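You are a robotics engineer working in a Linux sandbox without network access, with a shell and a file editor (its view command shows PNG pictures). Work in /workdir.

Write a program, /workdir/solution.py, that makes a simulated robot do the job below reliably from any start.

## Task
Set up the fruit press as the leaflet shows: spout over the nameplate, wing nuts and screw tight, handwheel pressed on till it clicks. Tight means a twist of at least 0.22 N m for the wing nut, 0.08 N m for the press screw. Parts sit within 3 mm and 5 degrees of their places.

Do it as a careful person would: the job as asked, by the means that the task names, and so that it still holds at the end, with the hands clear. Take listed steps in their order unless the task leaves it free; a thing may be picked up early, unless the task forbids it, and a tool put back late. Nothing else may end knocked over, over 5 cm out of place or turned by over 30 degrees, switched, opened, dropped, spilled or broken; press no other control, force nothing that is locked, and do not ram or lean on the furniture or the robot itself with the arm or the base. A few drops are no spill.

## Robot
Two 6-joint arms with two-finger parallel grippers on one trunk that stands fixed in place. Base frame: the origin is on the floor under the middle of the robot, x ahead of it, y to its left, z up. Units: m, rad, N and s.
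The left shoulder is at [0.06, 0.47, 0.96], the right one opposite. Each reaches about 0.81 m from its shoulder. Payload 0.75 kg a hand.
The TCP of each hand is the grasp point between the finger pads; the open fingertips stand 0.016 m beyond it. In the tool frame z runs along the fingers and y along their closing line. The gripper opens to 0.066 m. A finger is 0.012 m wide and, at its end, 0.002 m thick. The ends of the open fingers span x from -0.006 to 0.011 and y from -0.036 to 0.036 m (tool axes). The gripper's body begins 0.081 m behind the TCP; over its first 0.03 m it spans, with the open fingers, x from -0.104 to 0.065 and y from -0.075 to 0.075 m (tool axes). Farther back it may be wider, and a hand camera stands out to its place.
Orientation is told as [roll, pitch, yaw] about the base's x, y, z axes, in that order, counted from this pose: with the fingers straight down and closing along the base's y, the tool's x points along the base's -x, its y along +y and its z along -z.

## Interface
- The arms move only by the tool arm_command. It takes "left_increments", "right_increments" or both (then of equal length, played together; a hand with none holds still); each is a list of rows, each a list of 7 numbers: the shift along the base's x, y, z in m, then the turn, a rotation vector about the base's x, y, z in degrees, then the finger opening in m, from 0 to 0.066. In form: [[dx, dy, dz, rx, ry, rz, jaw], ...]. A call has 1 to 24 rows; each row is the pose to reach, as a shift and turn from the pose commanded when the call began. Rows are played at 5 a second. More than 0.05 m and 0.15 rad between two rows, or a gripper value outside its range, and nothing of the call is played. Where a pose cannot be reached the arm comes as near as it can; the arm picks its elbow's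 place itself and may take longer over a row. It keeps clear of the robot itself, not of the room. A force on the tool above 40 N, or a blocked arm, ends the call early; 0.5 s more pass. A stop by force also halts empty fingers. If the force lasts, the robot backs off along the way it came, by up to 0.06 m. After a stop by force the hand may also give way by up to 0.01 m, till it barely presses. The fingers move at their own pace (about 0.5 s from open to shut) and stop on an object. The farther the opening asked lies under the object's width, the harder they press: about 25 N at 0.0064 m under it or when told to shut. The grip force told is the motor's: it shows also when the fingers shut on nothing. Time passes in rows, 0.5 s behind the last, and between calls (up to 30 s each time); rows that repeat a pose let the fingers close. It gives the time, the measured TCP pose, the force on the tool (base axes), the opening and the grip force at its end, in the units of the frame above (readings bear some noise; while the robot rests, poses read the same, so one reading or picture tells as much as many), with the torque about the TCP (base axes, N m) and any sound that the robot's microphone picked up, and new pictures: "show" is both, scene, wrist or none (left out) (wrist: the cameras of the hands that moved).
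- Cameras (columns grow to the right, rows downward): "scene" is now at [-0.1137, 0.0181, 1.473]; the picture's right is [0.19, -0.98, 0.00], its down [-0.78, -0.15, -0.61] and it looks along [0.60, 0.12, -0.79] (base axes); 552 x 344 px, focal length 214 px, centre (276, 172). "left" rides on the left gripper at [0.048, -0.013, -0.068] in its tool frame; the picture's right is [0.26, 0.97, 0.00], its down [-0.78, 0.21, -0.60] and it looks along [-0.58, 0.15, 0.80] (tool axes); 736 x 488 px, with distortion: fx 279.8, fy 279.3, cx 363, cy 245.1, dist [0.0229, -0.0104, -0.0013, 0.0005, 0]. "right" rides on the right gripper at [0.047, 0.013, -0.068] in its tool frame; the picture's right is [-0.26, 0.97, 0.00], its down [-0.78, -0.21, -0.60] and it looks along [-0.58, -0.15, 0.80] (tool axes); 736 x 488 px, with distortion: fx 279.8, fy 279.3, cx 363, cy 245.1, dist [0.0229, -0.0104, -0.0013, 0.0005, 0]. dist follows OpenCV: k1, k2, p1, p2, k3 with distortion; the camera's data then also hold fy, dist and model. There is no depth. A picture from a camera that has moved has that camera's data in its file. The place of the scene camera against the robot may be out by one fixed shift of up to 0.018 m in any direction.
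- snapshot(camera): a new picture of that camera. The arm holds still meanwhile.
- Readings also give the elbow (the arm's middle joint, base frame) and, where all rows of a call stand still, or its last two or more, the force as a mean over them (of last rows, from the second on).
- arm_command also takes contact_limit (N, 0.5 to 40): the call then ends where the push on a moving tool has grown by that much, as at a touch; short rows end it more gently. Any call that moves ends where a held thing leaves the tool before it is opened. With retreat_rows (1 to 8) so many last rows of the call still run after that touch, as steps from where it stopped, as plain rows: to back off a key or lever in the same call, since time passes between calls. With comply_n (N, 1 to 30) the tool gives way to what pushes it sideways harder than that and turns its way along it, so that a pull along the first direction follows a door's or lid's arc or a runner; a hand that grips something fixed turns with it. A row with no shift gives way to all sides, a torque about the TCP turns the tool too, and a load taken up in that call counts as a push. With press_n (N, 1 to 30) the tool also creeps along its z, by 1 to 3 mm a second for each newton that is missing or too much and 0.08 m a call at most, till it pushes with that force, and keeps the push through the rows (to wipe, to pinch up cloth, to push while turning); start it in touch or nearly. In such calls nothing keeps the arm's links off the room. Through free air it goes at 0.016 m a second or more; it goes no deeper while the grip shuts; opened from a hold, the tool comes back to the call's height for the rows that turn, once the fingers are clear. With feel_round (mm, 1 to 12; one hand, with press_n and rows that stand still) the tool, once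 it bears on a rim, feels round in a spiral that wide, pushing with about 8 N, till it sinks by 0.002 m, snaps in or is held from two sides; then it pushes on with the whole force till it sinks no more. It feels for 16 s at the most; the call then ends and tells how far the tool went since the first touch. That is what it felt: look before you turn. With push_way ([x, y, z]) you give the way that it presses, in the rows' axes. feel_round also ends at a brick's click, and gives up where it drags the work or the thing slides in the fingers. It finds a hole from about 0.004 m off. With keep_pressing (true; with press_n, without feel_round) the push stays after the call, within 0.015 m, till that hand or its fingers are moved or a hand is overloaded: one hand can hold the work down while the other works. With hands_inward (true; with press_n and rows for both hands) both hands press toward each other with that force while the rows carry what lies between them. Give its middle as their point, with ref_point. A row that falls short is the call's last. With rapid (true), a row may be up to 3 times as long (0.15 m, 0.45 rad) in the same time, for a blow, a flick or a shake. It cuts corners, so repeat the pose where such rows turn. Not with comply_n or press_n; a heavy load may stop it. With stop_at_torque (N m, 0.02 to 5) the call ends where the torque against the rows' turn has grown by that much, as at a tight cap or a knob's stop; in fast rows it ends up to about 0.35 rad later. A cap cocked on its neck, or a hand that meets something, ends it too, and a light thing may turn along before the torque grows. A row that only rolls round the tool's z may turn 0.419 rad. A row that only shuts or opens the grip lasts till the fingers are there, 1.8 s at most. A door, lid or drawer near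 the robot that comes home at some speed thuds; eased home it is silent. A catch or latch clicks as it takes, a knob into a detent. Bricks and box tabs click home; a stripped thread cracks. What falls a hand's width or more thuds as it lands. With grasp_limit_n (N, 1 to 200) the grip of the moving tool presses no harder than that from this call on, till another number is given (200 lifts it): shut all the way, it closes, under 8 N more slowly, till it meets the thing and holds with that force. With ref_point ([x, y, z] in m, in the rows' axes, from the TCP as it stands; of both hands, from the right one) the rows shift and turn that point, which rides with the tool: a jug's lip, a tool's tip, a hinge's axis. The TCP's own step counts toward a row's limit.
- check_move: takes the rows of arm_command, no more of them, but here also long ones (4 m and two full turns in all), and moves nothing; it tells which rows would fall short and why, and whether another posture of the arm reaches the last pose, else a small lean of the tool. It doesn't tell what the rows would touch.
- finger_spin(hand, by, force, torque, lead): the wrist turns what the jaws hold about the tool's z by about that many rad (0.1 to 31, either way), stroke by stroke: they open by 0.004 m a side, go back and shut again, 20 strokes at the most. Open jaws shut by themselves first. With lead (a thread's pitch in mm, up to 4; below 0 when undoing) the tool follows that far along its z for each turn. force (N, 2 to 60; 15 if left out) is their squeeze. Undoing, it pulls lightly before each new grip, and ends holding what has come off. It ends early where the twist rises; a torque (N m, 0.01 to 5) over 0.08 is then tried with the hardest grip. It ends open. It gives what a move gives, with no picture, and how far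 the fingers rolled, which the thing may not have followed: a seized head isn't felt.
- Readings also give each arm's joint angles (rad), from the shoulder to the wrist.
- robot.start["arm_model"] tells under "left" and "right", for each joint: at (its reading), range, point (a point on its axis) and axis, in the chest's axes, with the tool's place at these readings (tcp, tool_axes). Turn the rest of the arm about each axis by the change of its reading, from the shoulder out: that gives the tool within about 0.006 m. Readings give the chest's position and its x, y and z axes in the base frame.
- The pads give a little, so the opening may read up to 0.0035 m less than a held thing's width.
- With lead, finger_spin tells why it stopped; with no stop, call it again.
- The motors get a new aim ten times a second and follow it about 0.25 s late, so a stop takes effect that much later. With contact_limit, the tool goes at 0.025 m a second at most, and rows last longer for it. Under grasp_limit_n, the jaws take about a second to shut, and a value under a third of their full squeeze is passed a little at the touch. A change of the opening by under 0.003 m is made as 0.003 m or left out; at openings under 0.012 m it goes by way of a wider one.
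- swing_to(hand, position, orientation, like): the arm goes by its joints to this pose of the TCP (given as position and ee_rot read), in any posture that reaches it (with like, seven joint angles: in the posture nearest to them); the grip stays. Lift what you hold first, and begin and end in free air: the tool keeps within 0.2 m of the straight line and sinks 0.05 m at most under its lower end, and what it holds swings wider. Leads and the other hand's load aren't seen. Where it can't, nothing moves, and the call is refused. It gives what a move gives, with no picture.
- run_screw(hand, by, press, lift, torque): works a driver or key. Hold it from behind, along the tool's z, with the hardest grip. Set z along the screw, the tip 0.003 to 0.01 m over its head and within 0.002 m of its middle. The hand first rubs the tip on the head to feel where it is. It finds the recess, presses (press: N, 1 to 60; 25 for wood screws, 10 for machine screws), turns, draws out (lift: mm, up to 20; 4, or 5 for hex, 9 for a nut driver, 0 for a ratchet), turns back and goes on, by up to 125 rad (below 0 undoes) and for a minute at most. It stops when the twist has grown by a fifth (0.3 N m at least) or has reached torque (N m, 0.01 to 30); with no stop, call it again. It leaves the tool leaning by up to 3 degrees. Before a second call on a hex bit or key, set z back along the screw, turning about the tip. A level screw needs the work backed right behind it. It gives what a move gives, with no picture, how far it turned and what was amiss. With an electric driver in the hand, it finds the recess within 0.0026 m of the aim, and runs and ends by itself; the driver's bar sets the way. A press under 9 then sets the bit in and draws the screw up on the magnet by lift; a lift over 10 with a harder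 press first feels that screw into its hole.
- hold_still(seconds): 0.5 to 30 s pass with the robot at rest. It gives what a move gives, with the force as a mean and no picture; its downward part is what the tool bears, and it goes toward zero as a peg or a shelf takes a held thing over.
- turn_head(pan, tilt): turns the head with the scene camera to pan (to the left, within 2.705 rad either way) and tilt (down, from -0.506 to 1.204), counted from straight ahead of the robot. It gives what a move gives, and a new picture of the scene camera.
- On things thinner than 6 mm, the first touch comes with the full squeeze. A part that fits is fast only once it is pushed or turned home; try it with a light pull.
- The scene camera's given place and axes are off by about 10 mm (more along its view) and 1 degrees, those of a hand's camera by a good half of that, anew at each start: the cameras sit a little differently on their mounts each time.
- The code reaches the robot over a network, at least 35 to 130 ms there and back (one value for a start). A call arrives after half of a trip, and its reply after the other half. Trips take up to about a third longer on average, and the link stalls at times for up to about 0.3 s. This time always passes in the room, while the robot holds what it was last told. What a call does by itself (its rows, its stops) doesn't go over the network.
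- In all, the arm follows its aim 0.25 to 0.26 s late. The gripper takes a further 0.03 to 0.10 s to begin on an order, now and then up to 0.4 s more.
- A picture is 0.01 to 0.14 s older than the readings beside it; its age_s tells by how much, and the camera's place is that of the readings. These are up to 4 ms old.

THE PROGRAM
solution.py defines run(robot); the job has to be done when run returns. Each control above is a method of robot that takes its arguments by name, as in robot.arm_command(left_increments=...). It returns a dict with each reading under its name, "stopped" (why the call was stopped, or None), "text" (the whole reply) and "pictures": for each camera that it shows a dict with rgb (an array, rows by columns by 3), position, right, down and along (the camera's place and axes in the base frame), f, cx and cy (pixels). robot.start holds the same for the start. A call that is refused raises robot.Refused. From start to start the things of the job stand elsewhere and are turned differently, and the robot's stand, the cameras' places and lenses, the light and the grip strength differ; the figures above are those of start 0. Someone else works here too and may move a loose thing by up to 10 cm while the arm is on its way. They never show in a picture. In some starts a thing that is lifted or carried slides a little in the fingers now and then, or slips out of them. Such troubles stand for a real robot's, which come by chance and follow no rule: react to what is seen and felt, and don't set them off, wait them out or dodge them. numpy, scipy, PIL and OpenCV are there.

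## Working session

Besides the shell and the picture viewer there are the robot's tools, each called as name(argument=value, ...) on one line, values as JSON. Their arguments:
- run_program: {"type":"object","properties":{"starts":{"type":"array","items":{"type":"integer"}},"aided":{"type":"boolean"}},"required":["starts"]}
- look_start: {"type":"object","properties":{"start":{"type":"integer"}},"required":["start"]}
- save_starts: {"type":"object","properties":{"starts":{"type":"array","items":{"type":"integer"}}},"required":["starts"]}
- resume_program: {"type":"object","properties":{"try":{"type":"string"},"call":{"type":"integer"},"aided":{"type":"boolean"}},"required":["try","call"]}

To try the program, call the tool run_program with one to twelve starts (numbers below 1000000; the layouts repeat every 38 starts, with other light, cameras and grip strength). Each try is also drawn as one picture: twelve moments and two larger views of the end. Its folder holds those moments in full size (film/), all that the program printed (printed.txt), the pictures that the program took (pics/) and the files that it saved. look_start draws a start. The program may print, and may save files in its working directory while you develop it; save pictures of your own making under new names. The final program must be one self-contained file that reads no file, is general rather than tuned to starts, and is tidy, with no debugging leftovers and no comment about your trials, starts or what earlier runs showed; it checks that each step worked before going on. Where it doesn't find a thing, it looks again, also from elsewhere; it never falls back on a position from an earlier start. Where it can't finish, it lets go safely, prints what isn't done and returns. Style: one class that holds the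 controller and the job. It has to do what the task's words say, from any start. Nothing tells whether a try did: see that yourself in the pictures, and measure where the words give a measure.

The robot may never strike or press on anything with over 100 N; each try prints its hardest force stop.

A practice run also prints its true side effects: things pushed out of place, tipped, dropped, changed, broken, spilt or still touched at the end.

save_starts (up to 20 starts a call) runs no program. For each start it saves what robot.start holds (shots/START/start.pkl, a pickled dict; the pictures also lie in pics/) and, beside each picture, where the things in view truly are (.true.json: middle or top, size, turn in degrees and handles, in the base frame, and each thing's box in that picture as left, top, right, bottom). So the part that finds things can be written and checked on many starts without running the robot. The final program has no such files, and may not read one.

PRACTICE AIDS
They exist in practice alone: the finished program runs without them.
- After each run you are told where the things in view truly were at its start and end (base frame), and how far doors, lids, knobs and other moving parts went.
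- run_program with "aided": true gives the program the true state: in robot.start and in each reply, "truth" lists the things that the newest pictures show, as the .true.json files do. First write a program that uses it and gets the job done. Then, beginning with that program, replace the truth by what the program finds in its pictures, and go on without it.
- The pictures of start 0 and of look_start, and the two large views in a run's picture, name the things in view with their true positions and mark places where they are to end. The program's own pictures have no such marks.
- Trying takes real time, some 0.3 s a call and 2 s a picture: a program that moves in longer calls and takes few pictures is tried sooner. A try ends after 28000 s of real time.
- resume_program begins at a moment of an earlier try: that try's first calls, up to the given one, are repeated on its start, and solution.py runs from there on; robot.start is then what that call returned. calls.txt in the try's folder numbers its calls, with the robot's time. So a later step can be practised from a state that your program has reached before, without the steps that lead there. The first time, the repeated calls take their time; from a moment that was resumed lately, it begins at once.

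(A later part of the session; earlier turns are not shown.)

```bash
cd /workdir; cat src/a_geom.py src/b_grip.py src/b_parts.py
```

```text
"""Sets up the fruit press with two soft arms and their hand cameras.

Every part has a small geometric model.  Fitting a model to the edges in a picture gives the part's pose; a
Kalman filter turns those fits into the places of the parts and into a calibration of both arms.
"""
import functools
import heapq
import itertools
from types import SimpleNamespace as Record

import cv2
import numpy as np
from scipy.spatial import ConvexHull
from scipy.spatial.transform import Rotation

PI = np.pi
MM = 0.001
TABLE = 0.74
OPEN = 0.066
EYE = np.eye(4)
UP = np.array([0.0, 0.0, 1.0])


def need(condition, trouble):
    """Breaks off the present attempt unless the condition holds."""
    if not condition:
        raise RuntimeError(trouble)


# ---------------------------------------------------------------- poses


def unit(v):
    return np.asarray(v, float) / (np.linalg.norm(v) + 1e-12)


def wrap(angle, period=2 * PI):
    return (angle + period / 2) % period - period / 2


def rot_x(a):
    c, s = np.cos(a), np.sin(a)
    return np.array([[1, 0, 0, 0], [0, c, -s, 0], [0, s, c, 0], [0, 0, 0, 1]])


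def rot_y(a):
    c, s = np.cos(a), np.sin(a)
    return np.array([[c, 0, s, 0], [0, 1, 0, 0], [-s, 0, c, 0], [0, 0, 0, 1]])


def rot_z(a):
    c, s = np.cos(a), np.sin(a)
    return np.array([[c, -s, 0, 0], [s, c, 0, 0], [0, 0, 1, 0], [0, 0, 0, 1]])


def at(x=0.0, y=0.0, z=0.0, yaw=0.0):
    pose = rot_z(yaw)
    pose[:3, 3] = x, y, z
    return pose


def frame(axes, origin):
    pose = np.eye(4)
    pose[:3, :3], pose[:3, 3] = axes, origin
    return pose


def inverse(pose):
    return frame(pose[:3, :3].T, -pose[:3, :3].T @ pose[:3, 3])


def apply(pose, points):
    return np.asarray(points) @ pose[:3, :3].T + pose[:3, 3]


def step(six):
    """The pose of a shift and a rotation vector."""
    return frame(cv2.Rodrigues(np.array(six[3:], float))[0], six[:3])


def turn_of(axes):
    return Rotation.from_matrix(axes).as_rotvec()


def between(a, b):
    """The step, in the axes of a, that leads from a to b."""
    change = inverse(a) @ b
    return np.r_[change[:3, 3], turn_of(change[:3, :3])]


def offset(a, b):
    """The shift and the turn, in base axes, that lead from a to b."""
    return np.r_[b[:3, 3] - a[:3, 3], turn_of(b[:3, :3] @ a[:3, :3].T)]


def moved(pose, six):
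    """The pose after a shift and a turn about its own origin, both in base axes."""
    change = step(six)
    return frame(change[:3, :3] @ pose[:3, :3], pose[:3, 3] + change[:3, 3])


def raised(pose, height):
    return at(z=height) @ pose


def yaw_of(pose):
    return np.arctan2(pose[1, 0] - pose[0, 1], pose[0, 0] + pose[1, 1])


def tilt_of(pose):
    return np.arccos(np.clip(pose[2, 2], -1, 1))


def pointing(position, azimuth, lean=0.0, spin=0.0):
    """A tool pose with the fingers down, leaning toward the azimuth and spun about its own z."""
    return at(*position, azimuth) @ rot_y(PI - lean) @ rot_z(spin)


# ---------------------------------------------------------------- arms

HANDS = ("left", "right")
SHOULDER = {"left": np.array([0.06, 0.47, 0.96]), "right": np.array([0.06, -0.47, 0.96])}
MIRROR = {"left": np.array([-1, 1, 1, -1, 1, -1]), "right": np.ones(6)}
UPPER_ARM, ELBOW_BEND, FOREARM, HAND = np.hypot(0.06, 0.3), np.arctan2(0.06, 0.3), 0.3, 0.1997
LOWEST = np.array([-1.9, -1.7, 0.3, -2.0, 0.25, -2.85])
HIGHEST = np.array([1.9, 1.15, 2.9, 2.0, 2.1, 2.85])


def forward(hand, q):
    wrist = at(*SHOULDER[hand], q[0]) @ rot_y(q[1]) @ at(0.06, 0, 0.3) @ rot_y(q[2]) @ at(z=FOREARM, yaw=q[3])
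    return wrist @ rot_y(q[4]) @ at(z=HAND, yaw=q[5])


def backward(hand, pose):
    """The joint angles for a tool pose; beyond reach, those of the stretched arm."""
    wrist = pose[:3, 3] - HAND * pose[:3, 2] - SHOULDER[hand]
    elbow = np.arccos(np.clip((wrist @ wrist - UPPER_ARM**2 - FOREARM**2) / (2 * UPPER_ARM * FOREARM), -1, 1))
    upper = np.arctan2(np.hypot(*wrist[:2]), wrist[2])
    upper -= np.arctan2(FOREARM * np.sin(elbow), UPPER_ARM + FOREARM * np.cos(elbow))
    waist = np.arctan2(wrist[1], wrist[0])
    rest = (rot_z(waist) @ rot_y(upper + elbow)).T[:3, :3] @ pose[:3, :3]
    return np.array([waist, upper - ELBOW_BEND, elbow + ELBOW_BEND, np.arctan2(rest[1, 2], rest[0, 2]),
                     np.arccos(np.clip(rest[2, 2], -1, 1)), np.arctan2(rest[2, 1], -rest[2, 0])])


def leeway(q):
    """How far the joints are from their limits, the stretched elbow and the straight wrist (rad)."""
    return min((q - LOWEST).min(), (HIGHEST - q).min(), q[2] - ELBOW_BEND - 0.42)


# ---------------------------------------------------------------- shapes (given in mm)


def line(a, b, count, pose=EYE):
    a, b = apply(pose, np.array([a, b]) * MM)
    share = (np.arange(count) + 1.0) / (count + 1)
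    return [("edge", np.c_[a + share[:, None] * (b - a), np.tile(unit(b - a), (count, 1))])]


def ring(radius, z, count, pose=EYE, gap=0.0):
    """A round edge; the gap is the half angle left open toward -y."""
    angle = gap - PI / 2 + (np.arange(count) + 0.5) / count * (2 * PI - 2 * gap)
    c, s = np.cos(angle), np.sin(angle)
    points = apply(pose, np.c_[radius * c, radius * s, np.full(count, z)] * MM)
    return [("edge", np.c_[points, np.c_[-s, c, 0 * c] @ pose[:3, :3].T])]


def solid(corners, pose=EYE):
    return [("solid", apply(pose, np.array(corners) * MM))]


def box(x, y, z, pose=EYE):
    return solid(list(itertools.product(x, y, z)), pose)


def flank(r0, z0, r1, z1, count, pose=EYE):
    """The outline of a cone or cylinder, which depends on where it is seen from."""
    return [("flank", (r0 * MM, z0 * MM, r1 * MM, z1 * MM, count, pose))]


def lathe(profile, count, pose=EYE):
    """A convex turned body from (radius, z) pairs, with so many outline points on each stretch."""
    angle = np.arange(16) * PI / 8
    body = solid([(r * np.cos(a), r * np.sin(a), z) for r, z in profile for a in angle], pose)
    return body + [item for a, b in zip(profile, profile[1:]) if count for item in flank(*a, *b, count, pose)]


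def bulge(profile, count):
    """A rounded body whose outline wanders over its surface with the eye."""
    return lathe(profile, 0) + [("bulge", (np.array(profile) * MM, count))]


def tube(inner, outer, z0, z1, gap=0.0):
    bounds = np.linspace(gap - PI / 2, 1.5 * PI - gap, 17)
    return [("solid", np.array([(r * np.cos(a), r * np.sin(a), z) for r in (inner / 0.981, outer)
                                for a in pair for z in (z0, z1)]) * MM) for pair in zip(bounds, bounds[1:])]


def outline(corners, counts, pose=EYE):
    """Edges from corner to corner, round a face."""
    pairs = zip(corners, corners[1:] + corners[:1], itertools.cycle(counts))
    return [item for a, b, count in pairs if count for item in line(a, b, count, pose)]


def model(items):
    def of(kind):
        return [value for key, value in items if key == kind]

    faces, cloud = [], []
    for corners in of("solid"):
        hull = ConvexHull(corners)
        faces.append(hull.equations[np.unique(hull.equations.round(4), axis=0, return_index=True)[1]])
        for a, b in corners[np.unique(np.sort(hull.simplices[:, [0, 1, 1, 2, 2, 0]].reshape(-1, 2)), axis=0)]:
            cloud.append(np.linspace(a, b, int(np.linalg.norm(b - a) / 0.004) + 2))
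    cloud = np.vstack(cloud)
    cloud = cloud[np.unique((cloud / 0.004).round(), axis=0, return_index=True)[1]]
    return Record(edges=np.vstack(of("edge") + [np.zeros((0, 6))]), flanks=of("flank"), bulges=of("bulge"),
                  cloud=cloud, corners=np.vstack(of("solid")), faces=np.vstack(faces).astype(np.float32),
                  first=np.cumsum([0] + [len(f) for f in faces[:-1]]))


def distance(shape, points):
    """How far each point is outside the shape, at the least."""
    beyond = points.astype(np.float32) @ shape.faces[:, :3].T + shape.faces[:, 3]
    return np.maximum.reduceat(beyond, shape.first, 1).min(1)


def hidden(shape, points, eye, margin):
    """Which points the shape, grown by the margin, hides from the eye."""
    if not len(points):
        return np.zeros(0, bool)
    normals = shape.faces[:, :3].T
    beyond = points.astype(np.float32) @ normals + shape.faces[:, 3] - np.float32(margin)
    rate = (eye - points).astype(np.float32) @ normals
    reach = -beyond / np.where(np.abs(rate) < 1e-9, np.float32(1e-9), rate)
    enter = np.maximum.reduceat(np.where(rate < 0, reach, 0), shape.first, 1)
    leave = np.minimum.reduceat(np.where(rate >= 0, reach, 1), shape.first, 1)
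    return (np.maximum(enter, 0) < np.minimum(leave, 1)).any(1)


def contour(shape, eye):
    """Points and directions of all edges and outlines, for an eye given in the shape's frame."""
    pieces = [shape.edges]
    for r0, z0, r1, z1, count, pose in shape.flanks:
        seen = (eye - pose[:3, 3]) @ pose[:3, :3]
        cosine = (r0 + (r1 - r0) / (z1 - z0) * (seen[2] - z0)) / max(np.hypot(*seen[:2]), 1e-9)
        share = (np.arange(count)[:, None] + 1.0) / (count + 1) if abs(cosine) < 1 else np.full((count, 1), np.nan)
        for side in (1, -1):
            angle = np.arctan2(seen[1], seen[0]) + side * np.arccos(np.clip(cosine, -1, 1))
            a, b = apply(pose, [(r * np.cos(angle), r * np.sin(angle), z) for r, z in ((r0, z0), (r1, z1))])
            pieces.append(np.c_[a + share * (b - a), np.tile(unit(b - a), (count, 1))])
    for profile, count in shape.bulges:
        c, s = np.cos(np.arange(count) * 2 * PI / count), np.sin(np.arange(count) * 2 * PI / count)
        out = np.arctan2(profile[:, 0] - (eye[0] * c + eye[1] * s)[:, None], eye[2] - profile[:, 1])
        r, z = profile[out.argmax(1)].T
        pieces.append(np.c_[r * c, r * s, z, -s, c, 0 * c])
    return np.vstack(pieces)


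def finger_edges(jaw):
    """The three outline edges of each finger that the hand's camera sees."""
    items = solid(np.eye(4, 3) + 999)
    for side in (-1, 1):
        near, far = (8.8, side * (jaw / 2 + 0.1), 17.35), (-1.15, side * (jaw / 2 - 0.3), 16.55)
        items += line(near, far, 10) + line(near, (18.5, side * (jaw / 2 + 20.2), -30), 30)
        items += line(far, (-17.3, side * (jaw / 2 + 4), -30), 30)
    return model(items)


@functools.lru_cache(None)
def gripper(jaw, whole=True):
    """The fingers at an opening in mm; the whole gripper adds the camera, the body and the wrist."""
    items = []
    for side in (-1, 1):
        wedge = [(9, 0, 17.4), (9, 1, 17.4), (-1.5, -0.3, 16.8), (-1.5, 1, 16.8),
                 (22, 6.5, -60), (24.6, 33, -60), (-27.6, 6.5, -60), (-27.6, 33, -60)]
        knuckle = [(x, y, z) for y in (14, 43) for x, z in ((-12, -32), (17, -32), (24, -42), (24, -62), (-24, -62))]
        for corners in (wedge, knuckle):
            items += solid([(x, side * (jaw / 2 + y), z) for x, y, z in corners])
    if whole:
        items += box((-30, 30), (-jaw / 2 - 42, jaw / 2 + 42), (-81, -60)) + box((30, 66), (-32, 32), (-100, -60))
        items += box((-104, 65), (-75, 75), (-150, -81)) + box((-35, 35), (-40, 40), (-235, -150))
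    return model(items)


def base_shape():
    items = box((-128.7, 128.7), (-78.4, 78.4), (0, 28.4))
    for side in (-1, 1):
        items += flank(3.6, -126, 3.6, 126, 30, at(0, side * 0.0758, 0.026) @ rot_y(PI / 2))
        items += flank(3.6, -76, 3.6, 76, 20, at(side * 0.1261, 0, 0.026) @ rot_x(PI / 2))
        post = at(side * 0.1)
        items += lathe([(16.8, 29.6), (16.8, 34.4), (8.7, 39.6)], 0, post)
        items += ring(16.8, 29.6, 24, post) + ring(16.8, 34.4, 24, post)
        items += lathe([(8.7, 39.6), (8.7, 149.7)], 26, post) + ring(8.7, 149.7, 20, post)
        items += lathe([(3.85, 149.7), (3.85, 184)], 12, post) + ring(3.85, 149.7, 10, post) + ring(3.85, 184, 12, post)
        for y in (-0.0531, 0.0531):
            pin = at(side * 0.0531, y)
            items += lathe([(3.8, 29.6), (3.8, 37.4), (1.5, 41)], 2, pin) + ring(3.8, 29.6, 10, pin)
    return model(items)


def pan_shape():
    items = tube(64.7, 70, 0, 24, 0.208) + lathe([(65, 0), (65, 3.5)], 0) + flank(70, 0, 70, 24, 4)
    items += ring(70, 24, 80, gap=0.208) + ring(64.7, 24, 80, gap=0.208)
    items += box((-11.3, 11.3), (-99.5, -60), (0, 3.5)) + line((-11.3, -99.5, 3.5), (11.3, -99.5, 3.5), 8)
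    for s in (-1, 1):
        items += box((s * 11.3, s * 14.4), (-99.5, -68), (0, 15.8)) + line((s * 13.4, -63.3, 24), (s * 14.4, -68.5, 24), 3)
        items += outline([(s * x, y, 15.8) for x, y in ((11.3, -70), (11.3, -99.5), (14.4, -99.5), (14.4, -70))],
                         (10, 1, 10, 0))
        for y in (-0.03935, 0.03935):
            items += lathe([(2.5, 3.5), (2.5, 9.9), (1.4, 13)], 2, at(s * 0.03935, y))
    return model(items)


def basket_shape():
    return model(tube(44.1, 50.9, 0, 69.5) + flank(50.9, 5, 50.9, 69.5, 10)
                 + ring(44.1, 0, 30) + ring(44.1, 69.5, 71) + ring(50.7, 69.5, 71))


def bag_shape():
    return model(bulge([(37, 2), (39.1, 10), (39.7, 20), (38.7, 31), (33.3, 38.6)], 72)
                 + lathe([(6.8, 38.6), (6.8, 51)], 2) + lathe([(6.8, 51), (11.9, 59)], 0) + ring(11.9, 59, 29))


def plate_shape():
    return model(lathe([(41.9, 0), (41.9, 11.7)], 3) + ring(41.9, 11.7, 70) + lathe([(20.5, 11.7), (20.5, 35.5)], 6)
                 + ring(20.5, 35.5, 40) + lathe([(5, 35.5), (5, 39.5), (3, 45.8)], 2) + ring(3, 45.8, 8))


def block_shape():
    return model(lathe([(24.7, 0), (24.7, 23.6)], 8) + ring(24.7, 23.6, 50)
                 + lathe([(14, 23.6), (14, 26.1)], 0) + ring(14, 26.1, 40))


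def beam_shape():
    corners = [(-118.1, -15.9), (118.1, -15.9), (118.1, 15.9), (-118.1, 15.9)]
    items = box((-118.1, 118.1), (-15.9, 15.9), (0, 15.8))
    items += outline([(*c, 15.8) for c in corners], (44, 10)) + outline([(*c, 0) for c in corners], (16, 4))
    items += lathe([(14.25, 15.8), (14.25, 23.6)], 2) + ring(14.25, 23.6, 30) + ring(6.4, 23.6, 20)
    return model(items + ring(4.6, 15.8, 16, at(0.1)) + ring(4.6, 15.8, 16, at(-0.1)))


def nut_shape():
    items = lathe([(9.35, 0), (9.35, 10.6)], 4) + ring(9.35, 10.6, 24) + ring(4.2, 10.6, 16) + ring(9.35, 0, 16)
    wing = [(10.4, 1.5), (20.2, 13.3), (18.9, 17.9), (15.5, 19.7), (6.7, 10.6)]
    for s in (-1, 1):
        items += solid([(s * x, y, z) for x, z in wing for y in (-1.9, 1.9)])
        for y in (-1.9, 1.9):
            items += outline([(s * x, y, z) for x, z in wing], (5, 2, 2, 4, 0))
        for x, z in wing[1:3]:
            items += line((s * x, -1.9, z), (s * x, 1.9, z), 2)
    return model(items)


def screw_shape():
    hexagon = [(14.4 * np.sin(a), 14.4 * np.cos(a)) for a in np.arange(6) * PI / 3]
    items = lathe([(4.75, 0), (4.75, 18)], 8) + ring(4.4, 0, 10) + lathe([(5.65, 18), (5.65, 38.8)], 8)
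    items += lathe([(4.8, 52.7), (4.8, 62), (3.65, 64.6)], 0) + flank(4.8, 52.7, 4.8, 62, 6) + ring(3.65, 64.6, 10)
    items += solid([(*c, z) for c in hexagon for z in (38.8, 52.7)])
    for z in (38.8, 52.7):
        items += outline([(*c, z) for c in hexagon], (6,))
    return model(items + [item for c in hexagon for item in line((*c, 38.8), (*c, 52.7), 6)])


def wheel_shape():
    return model(tube(20.7, 27.9, 0, 14.8) + ring(27.9, 14.8, 50) + ring(20.7, 14.8, 40) + flank(27.9, 0, 27.9, 14.8, 5)
                 + lathe([(11.8, 0), (11.8, 18.4)], 2) + ring(11.8, 18.4, 24))


def holder_shape():
    corners = [(-24.9, -24.9), (24.9, -24.9), (24.9, 24.9), (-24.9, 24.9)]
    items = box((-25, 25), (-25, 25), (0, 50)) + outline([(*c, 50) for c in corners], (14,)) + ring(7.4, 50, 20)
    return model(items + [item for c in corners for item in line((*c, 0), (*c, 50), 10)])


def part(shape, period=0.0, seat=0.0, entry=0.0, grip=(0, 0, 0), width=0.0, opening=0.0, rough=1):
    """A part looks the same after a turn by its period (0: after any).  Its seat is its height on the press, its
    entry the way down to it.  The grip gives radius and height of the spot held, and how far the tips go past it."""
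    middle = (shape.corners.min(0) + shape.corners.max(0)) / 2 * UP
    return Record(shape=shape, period=period, seat=seat * MM, entry=entry * MM, grip=np.array(grip) * MM,
                  width=width * MM, opening=opening * MM, rough=rough, middle=middle,
                  radius=np.hypot(*shape.corners[:, :2].T).max(), size=np.ptp(shape.corners, axis=0).max())


PARTS = {
    "base": part(base_shape(), PI),
    "pan": part(pan_shape(), 2 * PI, 29.6, 13, (67.4, 16, 8), 5.3, 20),
    "basket": part(basket_shape(), 0, 33.1, 11, (47.5, 58, 12), 7, 26),
    "bag": part(bag_shape(), 0, 33.1, 70, (0, 51, 8), 16, 42, rough=3),
    "plate": part(plate_shape(), 0, 76.5, 30, (0, 25, 9), 41, 58),
    "block": part(block_shape(), 0, 112, 12, (0, 14, 8), 49.5, 66),
    "beam": part(beam_shape(), PI, 149.7, 37, (0, 9, 6), 32, 50),
    "nut1": part(nut_shape(), PI, 165.5, 21, (0, 6, 4.5), 18.7, 36),
    "nut2": part(nut_shape(), PI, 165.5, 21, (0, 6, 4.5), 18.7, 36),
    "screw": part(screw_shape(), PI / 3, 134.5, 41, (0, 45.8, 6), 25, 46),
    "wheel": part(wheel_shape(), 0, 187.2, 14, (0, 8, 6), 55, 66),
    "holder": part(holder_shape(), PI / 2),
}
```

```bash
cd /workdir; cat src/c_cam.py src/d_const.py
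```

```text
# ---------------------------------------------------------------- pictures


def camera_pose(picture):
    u, _, v = np.linalg.svd(np.array([picture["right"], picture["down"], picture["along"]]).T)
    return frame(u @ v, picture["position"])


def prepare(picture):
    """A picture as brightness and two colour contrasts, with its lens."""
    rgb = np.asarray(picture["rgb"])
    r, g, b = cv2.split(rgb.astype(np.float32))
    tones = cv2.GaussianBlur(cv2.merge([(r + g + b) / 3, (r - g) * 1.2, ((r + g) / 2 - b) * 1.2]), (0, 0), 0.6)
    smooth = cv2.GaussianBlur(tones, (0, 0), 1.0)
    gx, gy = cv2.Sobel(smooth, -1, 1, 0) / 8, cv2.Sobel(smooth, -1, 0, 1) / 8
    xx, xy, yy = (gx * gx).sum(2), (gx * gy).sum(2), (gy * gy).sum(2)
    return Record(rgb=rgb, tones=tones, grain=np.dstack([xx - yy, 2 * xy]) / (xx + yy + 16)[..., None],
                  focal=np.array([picture["f"], picture["fy"]]), centre=np.array([picture["cx"], picture["cy"]]),
                  lens=np.array(picture["dist"], float))


def project(view, points):
    depth = np.maximum(points[..., 2], 1e-4)
    x, y, k = points[..., 0] / depth, points[..., 1] / depth, view.lens
    r = np.minimum(x * x + y * y, 3.0)
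    gain = 1 + r * (k[0] + r * (k[1] + r * k[4]))
    return np.stack([x * gain + 2 * k[2] * x * y + k[3] * (r + 2 * x * x),
                     y * gain + k[2] * (r + 2 * y * y) + 2 * k[3] * x * y], -1) * view.focal + view.centre


def rays(view, pixels):
    matrix = np.array([[view.focal[0], 0, view.centre[0]], [0, view.focal[1], view.centre[1]], [0, 0, 1]])
    flat = cv2.undistortPoints(np.array(pixels, float).reshape(-1, 1, 2), matrix, view.lens).reshape(-1, 2)
    return np.c_[flat, np.ones(len(flat))]


def sample(image, pixels, border=cv2.BORDER_REPLICATE):
    return cv2.remap(image, pixels.astype(np.float32), None, cv2.INTER_LINEAR, borderMode=border)


def in_sight(view, points):
    """Which points, given in the camera's frame, lie within the picture."""
    pixels = project(view, points)
    return (points[..., 2] > 0.01) & ((pixels > 3) & (pixels < np.array(view.rgb.shape[1::-1]) - 4)).all(-1)


def visible_edges(view, shape, pose, others=()):
    """Indices, points, pixels and normals of the edges that show; poses are in the camera's frame."""
    eye = inverse(pose)[:3, 3]
    edges = contour(shape, eye)
    index = np.flatnonzero(np.isfinite(edges[:, 0]))
    index = index[in_sight(view, apply(pose, edges[index, :3]))]
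    index = index[~hidden(shape, edges[index, :3], eye, -0.0002)]
    for other, other_pose in others:
        back = inverse(other_pose)
        index = index[~hidden(other, apply(back @ pose, edges[index, :3]), back[:3, 3], 0.0007)]
    points = edges[index, :3]
    pixels = project(view, apply(pose, points))
    along = project(view, apply(pose, points + edges[index, 3:] * 1e-4)) - pixels
    along /= np.linalg.norm(along, axis=1, keepdims=True) + 1e-12
    return index, points, pixels, along[:, ::-1] * [-1, 1]


def nearest_edges(view, pixels, normals, reach):
    """For each pixel, how far along its normal the likeliest edge lies, and how much to trust it."""
    steps = np.arange(-reach - 1, reach + 1.01, 0.5)
    spots = pixels[:, None] + steps[:, None] * normals[:, None]
    profile = sum(sample(view.tones, spots + k * normals[:, None, ::-1] * [1, -1]) for k in (-1, 0, 1)) / 3
    slope = np.linalg.norm(profile[:, 2:] - profile[:, :-2], axis=2)
    middle, steps = slope[:, 1:-1], steps[2:-2]
    peak = (middle >= slope[:, :-2]) & (middle > slope[:, 2:])
    best = (peak * np.minimum(middle, 20 + 0.2 * middle) * np.exp(-((steps / reach) ** 2))).argmax(1)
    row = np.arange(len(best))
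    a, b, c = slope[row, best], slope[row, best + 1], slope[row, best + 2]
    found = peak[row, best]
    return steps[best] + found * 0.25 * (a - c) / np.minimum(a - 2 * b + c, -1e-6), found * np.clip((b - 2) / 6, 0, 1)


def edge_rates(view, pose, points, normals):
    """How each edge point moves along its normal as the shape steps in its own frame."""
    seen = apply(pose, points)
    pixels = project(view, seen)
    rate = np.stack([((project(view, seen + 1e-5 * axis) - pixels) * normals).sum(1) for axis in pose[:3, :3].T], 1)
    return pixels, np.c_[rate, np.cross(points, rate)] / 1e-5


def fit_edges(view, shape, pose, prior, information, others=(), reaches=(6, 4, 3, 2, 2)):
    """Draws the shape onto the picture's edges; gives its pose, how well it matches and how sure that is."""
    for reach in reaches:
        index, points, pixels, normals = visible_edges(view, shape, pose, others)
        if len(points) < 12:
            return Record(pose=pose, score=0.0, count=0)
        gap, trust = nearest_edges(view, pixels, normals, reach)
        targets = pixels + gap[:, None] * normals
        for width in (0.5, 0.3, 0.22, 0.22):
            pixels, rates = edge_rates(view, pose, points, normals)
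            miss = ((targets - pixels) * normals).sum(1)
            weight = trust / (1 + (miss / (width * reach)) ** 2) ** 2
            total = (rates.T * weight) @ rates + information
            pose = pose @ step(np.linalg.solve(total, (rates.T * weight) @ miss - information @ between(prior, pose)))
    slack = 0.4 * reach * np.maximum(1, 0.15 / apply(pose, points)[:, 2])
    return Record(pose=pose, score=float(np.mean(trust * (np.abs(miss) < slack))), count=len(points), information=total,
                  index=index, targets=targets, normals=normals, weight=weight)


def best_shift(view, shape, pose, radius, others=()):
    """Slides the shape's outline over the picture; gives the pose at which it matches best, and how well."""
    _, _, pixels, normals = visible_edges(view, shape, pose, others)
    if len(pixels) < 12:
        return pose, 0.0
    thin = max(1, len(pixels) // 150)
    pixels, (nx, ny) = pixels[::thin], normals[::thin].T
    shifts = np.mgrid[-radius:radius + 1:2, -radius:radius + 1:2].reshape(2, -1).T
    grain = sample(view.grain, pixels + shifts[:, None], cv2.BORDER_CONSTANT)
    match = (grain * np.c_[nx * nx - ny * ny, 2 * nx * ny]).sum(2).mean(1)
    a, b = rays(view, [pixels.mean(0), pixels.mean(0) + shifts[match.argmax()]])
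    return step(np.r_[0, 0, 0, np.cross(unit(a), unit(b))]) @ pose, float(match.max())


PARKED = {hand: pointing((0.3, SHOULDER[hand][1], 1.08), 0.0, 0.2) for hand in HANDS}
PLATFORM = (0.2, 0.84)
ARM_DOUBT = np.r_[np.full(6, 0.028), 0.003, 0.003, 0.007, np.full(3, 0.005), np.full(3, 0.001), np.full(3, 0.003)]

FINE = np.array([0.0007, 0.0007, 0.003, 0.015, 0.015, 0.008])
FAIR = np.array([0.0015, 0.0015, 0.004, 0.025, 0.025, 0.025])
```

```bash
cd /workdir; cat src/e_ctl.py
```

```text
class FruitPress:
    """The controller of both arms, and the job."""

    def __init__(self, robot):
        self.robot = robot
        self.reading = robot.start
        self.aim = {hand: self.measured(hand) for hand in HANDS}
        self.jaw = dict.fromkeys(HANDS, OPEN)
        self.lens = {hand: inverse(self.measured(hand)) @ camera_pose(robot.start["pictures"][hand]) for hand in HANDS}
        self.held = dict.fromkeys(HANDS)
        self.where = {}
        self.slots = {name: slice(36 + 6 * i, 42 + 6 * i) for i, name in enumerate(PARTS)}
        self.slots.update(left=slice(0, 18), right=slice(18, 36))
        self.error = {hand: np.zeros(18) for hand in HANDS}
        self.spread = np.diag(np.r_[ARM_DOUBT, ARM_DOUBT, np.ones(6 * len(PARTS))] ** 2)
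        self.last_seen_from = {hand: self.measured(hand) for hand in HANDS}

    # ------------------------------------------------------------ readings and calibration

    def call(self, name, **arguments):
        reply = getattr(self.robot, name)(**arguments)
        if "left_position" in reply:
            self.reading = reply
        return reply

    def measured(self, hand):
        axes = Rotation.from_euler("xyz", self.reading[hand + "_ee_rot"]).as_matrix()
        return frame(axes, self.reading[hand + "_position"]) @ rot_y(PI)

    def joints(self, hand):
        return np.delete(self.reading[hand + "_joint angles"], 2) * MIRROR[hand]

    def width(self, hand):
        return self.reading[hand + "_gripper_width"]

    def force(self, hand):
        return np.array(self.reading[hand + "_force"])

    def tool(self, hand, error=None):
        """Where the tool truly is.  The error holds joint offsets, the camera's seat and a passing remainder."""
        error = self.error[hand] if error is None else error
        q = self.joints(hand)
        return self.measured(hand) @ inverse(forward(hand, q)) @ forward(hand, q + error[:6]) @ step(error[12:])

    def seat(self, hand, error=None):
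        """The camera in the tool's frame."""
        return self.lens[hand] @ step((self.error[hand] if error is None else error)[6:12])

    def angles_for(self, hand, pose):
        """The joint readings at which the tool truly has this pose."""
        return backward(hand, pose @ inverse(step(self.error[hand][12:]))) - self.error[hand][:6]

    def note(self, name, pose, doubt):
        """Takes a part to be at this pose, with a doubt along and about its own axes."""
        slot = self.slots[name]
        self.where[name] = pose
        self.spread[slot, :] = self.spread[:, slot] = 0
        self.spread[slot, slot] = np.diag(np.square(doubt))

    def drift(self, hand):
        """Lets the remainder of the arm's error fade with the way gone since the last picture."""
        way = between(self.last_seen_from[hand], self.measured(hand))
        keep = 0.97 * np.exp(-np.linalg.norm(way[:3]) / 0.15 - np.linalg.norm(way[3:]) / 0.6)
        fade = np.r_[np.ones(12), np.full(6, keep)]
        slot = self.slots[hand]
        self.error[hand] = self.error[hand] * fade
        self.spread[slot, :] *= fade[:, None]
        self.spread[:, slot] *= fade
        self.spread[slot, slot] += np.diag(np.r_[np.full(6, 4e-4), np.zeros(6), ARM_DOUBT[12:]] ** 2 * (1 - keep**2))
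        self.last_seen_from[hand] = self.measured(hand)

    def expect(self, hand, name):
        """A part's pose in the camera (the fingers' for None), and how that depends on the unknowns."""
        def pose_for(error):
            back = inverse(self.seat(hand, error))
            return back if name is None else back @ inverse(self.tool(hand, error)) @ self.where[name]

        pose = pose_for(self.error[hand])
        rates = np.zeros((6, len(self.spread)))
        rates[:, self.slots[hand]] = np.array([between(pose, pose_for(self.error[hand] + 1e-5 * e))
                                               for e in np.eye(18)]).T / 1e-5
        if name is not None:
            rates[:, self.slots[name]] = np.eye(6)
        return Record(pose=pose, rates=rates, spread=rates @ self.spread @ rates.T)

    def learn(self, expected, fit):
        """Shares out among the unknowns what a fit has shown."""
        gain = self.spread @ expected.rates.T @ np.linalg.inv(expected.spread)
        change = gain @ between(expected.pose, fit.pose)
        self.spread -= gain @ (expected.spread - np.linalg.inv(fit.information)) @ gain.T
        self.spread = (self.spread + self.spread.T) / 2
        for hand in HANDS:
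            self.error[hand] = self.error[hand] + change[self.slots[hand]]
        for name in self.where:
            self.where[name] = self.where[name] @ step(change[self.slots[name]])

    def find_fingers(self, hand, view):
        """Calibrates the camera's seat on the outline of the open fingers."""
        shape, expected = finger_edges(self.width(hand) / MM), self.expect(hand, None)
        _, points, _, normals = visible_edges(view, shape, expected.pose)
        shifts = np.mgrid[-12:13, -12:13, -12:13].reshape(3, -1).T * 1.3 * MM
        grain = sample(view.grain, project(view, apply(expected.pose, points[::3] + shifts[:, None])))
        nx, ny = normals[::3].T
        start = expected.pose @ at(*shifts[(grain * np.c_[nx * nx - ny * ny, 2 * nx * ny]).sum((1, 2)).argmax()])
        fit = fit_edges(view, shape, start, expected.pose, np.linalg.inv(expected.spread))
        if fit.score > 0.85:
            self.learn(expected, fit)
        return fit.score > 0.85

    # ------------------------------------------------------------ looking

    def picture(self, hand):
        for _ in range(4):
            picture = self.call("snapshot", camera=hand)["pictures"][hand]
            if np.mean(picture["rgb"]) > 25:
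                break
        self.drift(hand)
        return prepare(picture)

    def screens(self, hand, but):
        """All that may hide a part from this hand's camera, in the camera's frame."""
        back = inverse(self.seat(hand))
        world = back @ inverse(self.tool(hand))
        things = [(PARTS[name].shape, world @ pose) for name, pose in self.where.items() if name != but]
        if self.held[hand] and self.held[hand].name != but:
            things.append((PARTS[self.held[hand].name].shape, back @ self.held[hand].pose))
        return [(gripper(round(self.width(hand) / MM), False), back)] + things

    def sight(self, hand, view, name, least=0.55):
        """Fits a part near where it is thought to be; what a good fit shows is taken over."""
        shape, expected, screens = PARTS[name].shape, self.expect(hand, name), self.screens(hand, name)
        information = np.linalg.inv(expected.spread)
        blur = 280 * np.sqrt(np.linalg.eigvalsh(expected.spread[:3, :3])[-1]) / np.linalg.norm(expected.pose[:3, 3])
        start = best_shift(view, shape, expected.pose, int(min(3 * blur, 70)), screens)[0] if blur > 1.5 else expected.pose
        fit = fit_edges(view, shape, start, expected.pose, information, screens,
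                        np.maximum((10, 8, 6, 4, 3, 2, 2) if blur > 8 else (5, 4, 3, 2, 2), 2 * PARTS[name].rough))
        surprise = between(expected.pose, fit.pose)
        fit.surprise = np.sqrt(surprise @ information @ surprise)
        fit.good = fit.score >= least and fit.count >= 25 and fit.surprise < 6
        if fit.good:
            self.learn(expected, fit)
        return fit

    # ------------------------------------------------------------ moving

    def play(self, hand, poses, **options):
        """Plays tool poses, given as readings; tells whether all of them were played."""
        for first in range(0, len(poses), 24):
            steps = [offset(self.aim[hand], pose) for pose in poses[first:first + 24]]
            rows = [[*map(float, s[:3]), *map(float, np.degrees(s[3:])), float(self.jaw[hand])] for s in steps]
            reply = self.call("arm_command", **{hand + "_increments": rows}, **options)
            if reply["stopped"] or "out of reach" in reply["text"]:
                self.lose_aim(hand)
                return False
            self.aim[hand] = moved(self.aim[hand], steps[-1])
        return True

    def lose_aim(self, hand):
        """After the robot has changed the command by itself, takes the one that holds the arm where it is."""
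        q = backward(hand, self.measured(hand))
        self.aim[hand] = forward(hand, q + (self.lag(hand, q, 1) + self.lag(hand, q, -1)) / 2)

    def lag(self, hand, q, change):
        """How far the command has to lead joints that stick and sag, as they move this way."""
        span = np.hypot(*(forward(hand, q)[:3, 3] - SHOULDER[hand])[:2])
        return np.radians(np.where(change > 0, [0.1, -0.8 * span, -0.1, 0.1, 0.15, 0.1],
                                   [-0.1, -3.6 * span, -0.75, -0.1, -0.2, -0.1]))

    def correct(self, hand, goal, share):
        """Books a share of what the joints fell short by to the command, so that the next move makes up for it."""
        short = goal - backward(hand, self.measured(hand))
        self.aim[hand] = forward(hand, backward(hand, self.aim[hand]) - share * np.clip(short, -0.04, 0.04))

    def sweep(self, hand, postures):
        """Moves joint by joint through these postures."""
        postures = [backward(hand, self.aim[hand])] + postures
        goal, change = postures[-1], postures[-1] - postures[-2]
        postures[-1] = goal + self.lag(hand, goal, change)
        poses = [self.aim[hand]]
        for a, b in zip(postures, postures[1:]):
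            for share in np.linspace(0, 1, int(np.abs(b - a).max() / 0.01) + 2):
                pose = forward(hand, a + (b - a) * share)
                way = offset(poses[-1], pose)
                if np.linalg.norm(way[:3]) > 0.03 or np.linalg.norm(way[3:]) > 0.11 or share == 1:
                    poses.append(pose)
        need(self.play(hand, poses[1:] + poses[-1:] * 2), "the arm was stopped on its way")
        self.correct(hand, goal, 0.5 * (np.abs(change) > 0.05))

    def push(self, hand, way, pace=0.015, **options):
        """Shifts and turns the command along a straight line."""
        count = int(max(np.linalg.norm(way[:3]) / pace, np.linalg.norm(way[3:]) / 0.1)) + 1
        poses = [moved(self.aim[hand], way * min(k / count, 1)) for k in range(1, count + 2)]
        return self.play(hand, poses, **options)

    def nudge(self, hand, way, care=FINE, learn=0.4, pace=0.015):
        """Shifts and turns the tool itself.  A way that is short beside the care spares the stickiest joints."""
        now = self.measured(hand)
        q = backward(hand, now)
        rates = np.array([offset(now, forward(hand, q + 1e-5 * e)) for e in np.eye(6)]).T / 1e-5 / care[:, None]
        ease = np.radians([1, 0.25, 0.7, 1, 1, 1]) * max(1, np.abs(way / care).max() / 2, abs(way[2] / care[2]) * 2) ** 2
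        weight = rates.T @ rates
        change = np.linalg.solve(weight + np.diag(ease**-2), weight @ (backward(hand, moved(now, way)) - q))
        moving = np.abs(change) > np.radians([0.03, 0.15, 0.08, 0.08, 0.06, 0.1])
        command = np.where(moving, q + change + self.lag(hand, q + change, change), backward(hand, self.aim[hand]))
        need(self.push(hand, offset(self.aim[hand], forward(hand, command)), pace), "the hand was stopped")
        self.correct(hand, q + change, learn * moving)

    def settle(self, hand, goal, care=FINE, tries=6):
        """Corrects the command till the tool rests at the goal, within the care."""
        for left in range(tries, -1, -1):
            miss = offset(self.tool(hand), goal)
            there = np.hypot(*miss[:2]) < care[0] and (np.abs(miss) < care).all()
            if there or not left:
                return there
            need(np.linalg.norm(miss[:3]) < 0.12, "the hand is far from its place")
            self.nudge(hand, miss, care)

    def swing(self, hand, pose):
        """A move by the robot's own planner, after which the command is known exactly."""
        angles = Rotation.from_matrix((pose @ rot_y(PI))[:3, :3]).as_euler("xyz")
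        self.call("swing_to", hand=hand, position=list(map(float, pose[:3, 3])), orientation=list(map(float, angles)))
        self.aim[hand] = pose

    def set_jaw(self, hand, opening, **options):
        self.jaw[hand] = opening
        return self.play(hand, [self.aim[hand]] * 2, **options)

    # ------------------------------------------------------------ keeping clear

    def obstacles(self, *but):
        clouds = [apply(pose, PARTS[name].shape.cloud) for name, pose in self.where.items() if name not in but]
        return np.vstack(clouds + [np.full((1, 3), 9.0)])

    def clearance(self, pose, jaw, points, load=None):
        """How far the gripper at this pose, with a load, keeps from these points and from the table."""
        bodies = [(gripper(round(jaw / MM)), pose)] + ([(PARTS[load.name].shape, pose @ load.pose)] if load else [])
        least = 0.05
        for shape, place in bodies:
            local = apply(inverse(place), points)
            local = local[((local > shape.corners.min(0) - least) & (local < shape.corners.max(0) + least)).all(1)]
            least = min(least, distance(shape, local).min()) if len(local) else least
        return least

    def headroom(self, pose, jaw, load=None):
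        """How far the gripper and its load are above the table, and above the robot's own platform."""
        corners = apply(pose, gripper(round(jaw / MM)).corners)
        if load:
            corners = np.vstack([corners, apply(pose @ load.pose, PARTS[load.name].shape.corners)])
        return min(corners[:, 2].min() - TABLE, np.maximum(corners[:, 0] - PLATFORM[0], corners[:, 2] - PLATFORM[1]).min())

    def route(self, hand, start, end, margin):
        """Postures that lead from start to end past all known things, the shortest such way first."""
        points, load, jaw = self.obstacles(), self.held[hand], self.jaw[hand]

        def room(q):
            pose = forward(hand, q + self.error[hand][:6])
            return min(self.clearance(pose, jaw, points, load), self.headroom(pose, jaw, load))

        ends = [(forward(hand, q)[:3, 3], min(room(q), margin) - 0.003) for q in (start, end)]

        @functools.lru_cache(None)
        def clear(i, j):
            a, b = stops[i], stops[j]
            for share in np.linspace(0, 1, int(np.abs(b - a).max() / 0.03) + 2)[1:]:
                q = a + (b - a) * share
                spot = forward(hand, q)[:3, 3]
                if room(q) < min([margin] + [least + 0.15 * np.linalg.norm(spot - place) for place, least in ends]):
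                    return False
            return True

        stops = [start, end]
        for q in (start, end):
            stops += [backward(hand, raised(forward(hand, q), height)) for height in (0.04, 0.09, 0.15)]
            stops += [q + np.array([0, -lift, 0, 0, 0.3 * lift, 0]) for lift in (0.1, 0.2, 0.35)]
            stops += [q + np.array([0, -1.4 * fold, fold, 0, 0.4 * fold, 0]) for fold in (0.3, 0.6, 0.9)]
        stops = stops[:2] + [q for q in stops[2:] if leeway(q) > -0.05]
        poses = [forward(hand, q) for q in stops]
        queue, done = [(0.0, [0])], set()
        while queue:
            length, path = heapq.heappop(queue)
            if path[-1] in done or (len(path) > 1 and not clear(*path[-2:])):
                continue
            if path[-1] == 1:
                return [stops[i] for i in path[1:]]
            done.add(path[-1])
            for j in set(range(len(stops))) - done:
                way = offset(poses[path[-1]], poses[j])
                heapq.heappush(queue, (length + np.linalg.norm(way * [1, 1, 1, 0.1, 0.1, 0.1]) + 0.01, path + [j]))
        return None

    def travel(self, hand, goal):
        """Goes to a true pose on a way that keeps clear of all known things."""
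        start, end = backward(hand, self.aim[hand]), self.angles_for(hand, goal)
        need(leeway(end) > -0.15, "a pose is out of reach")
        route = self.route(hand, start, end, 0.03) or self.route(hand, start, end, 0.012)
        need(route, "no free way")
        self.sweep(hand, route)

    def viewpoint(self, hand, target, reach, azimuth, lean, spin=0.0):
        """The tool pose that shows the target from this far, just beyond the fingertips."""
        pose = pointing((0, 0, 0), azimuth, lean, spin)
        lens = self.lens[hand][:3, 3]
        return at(*(target - apply(pose, lens + reach * unit([-0.2, -8 * lens[1], 1])))) @ pose

    def bearing(self, hand, point):
        return np.arctan2(*(point - SHOULDER[hand])[1::-1])

    def park(self, hand):
        self.travel(hand, PARKED[hand])
```

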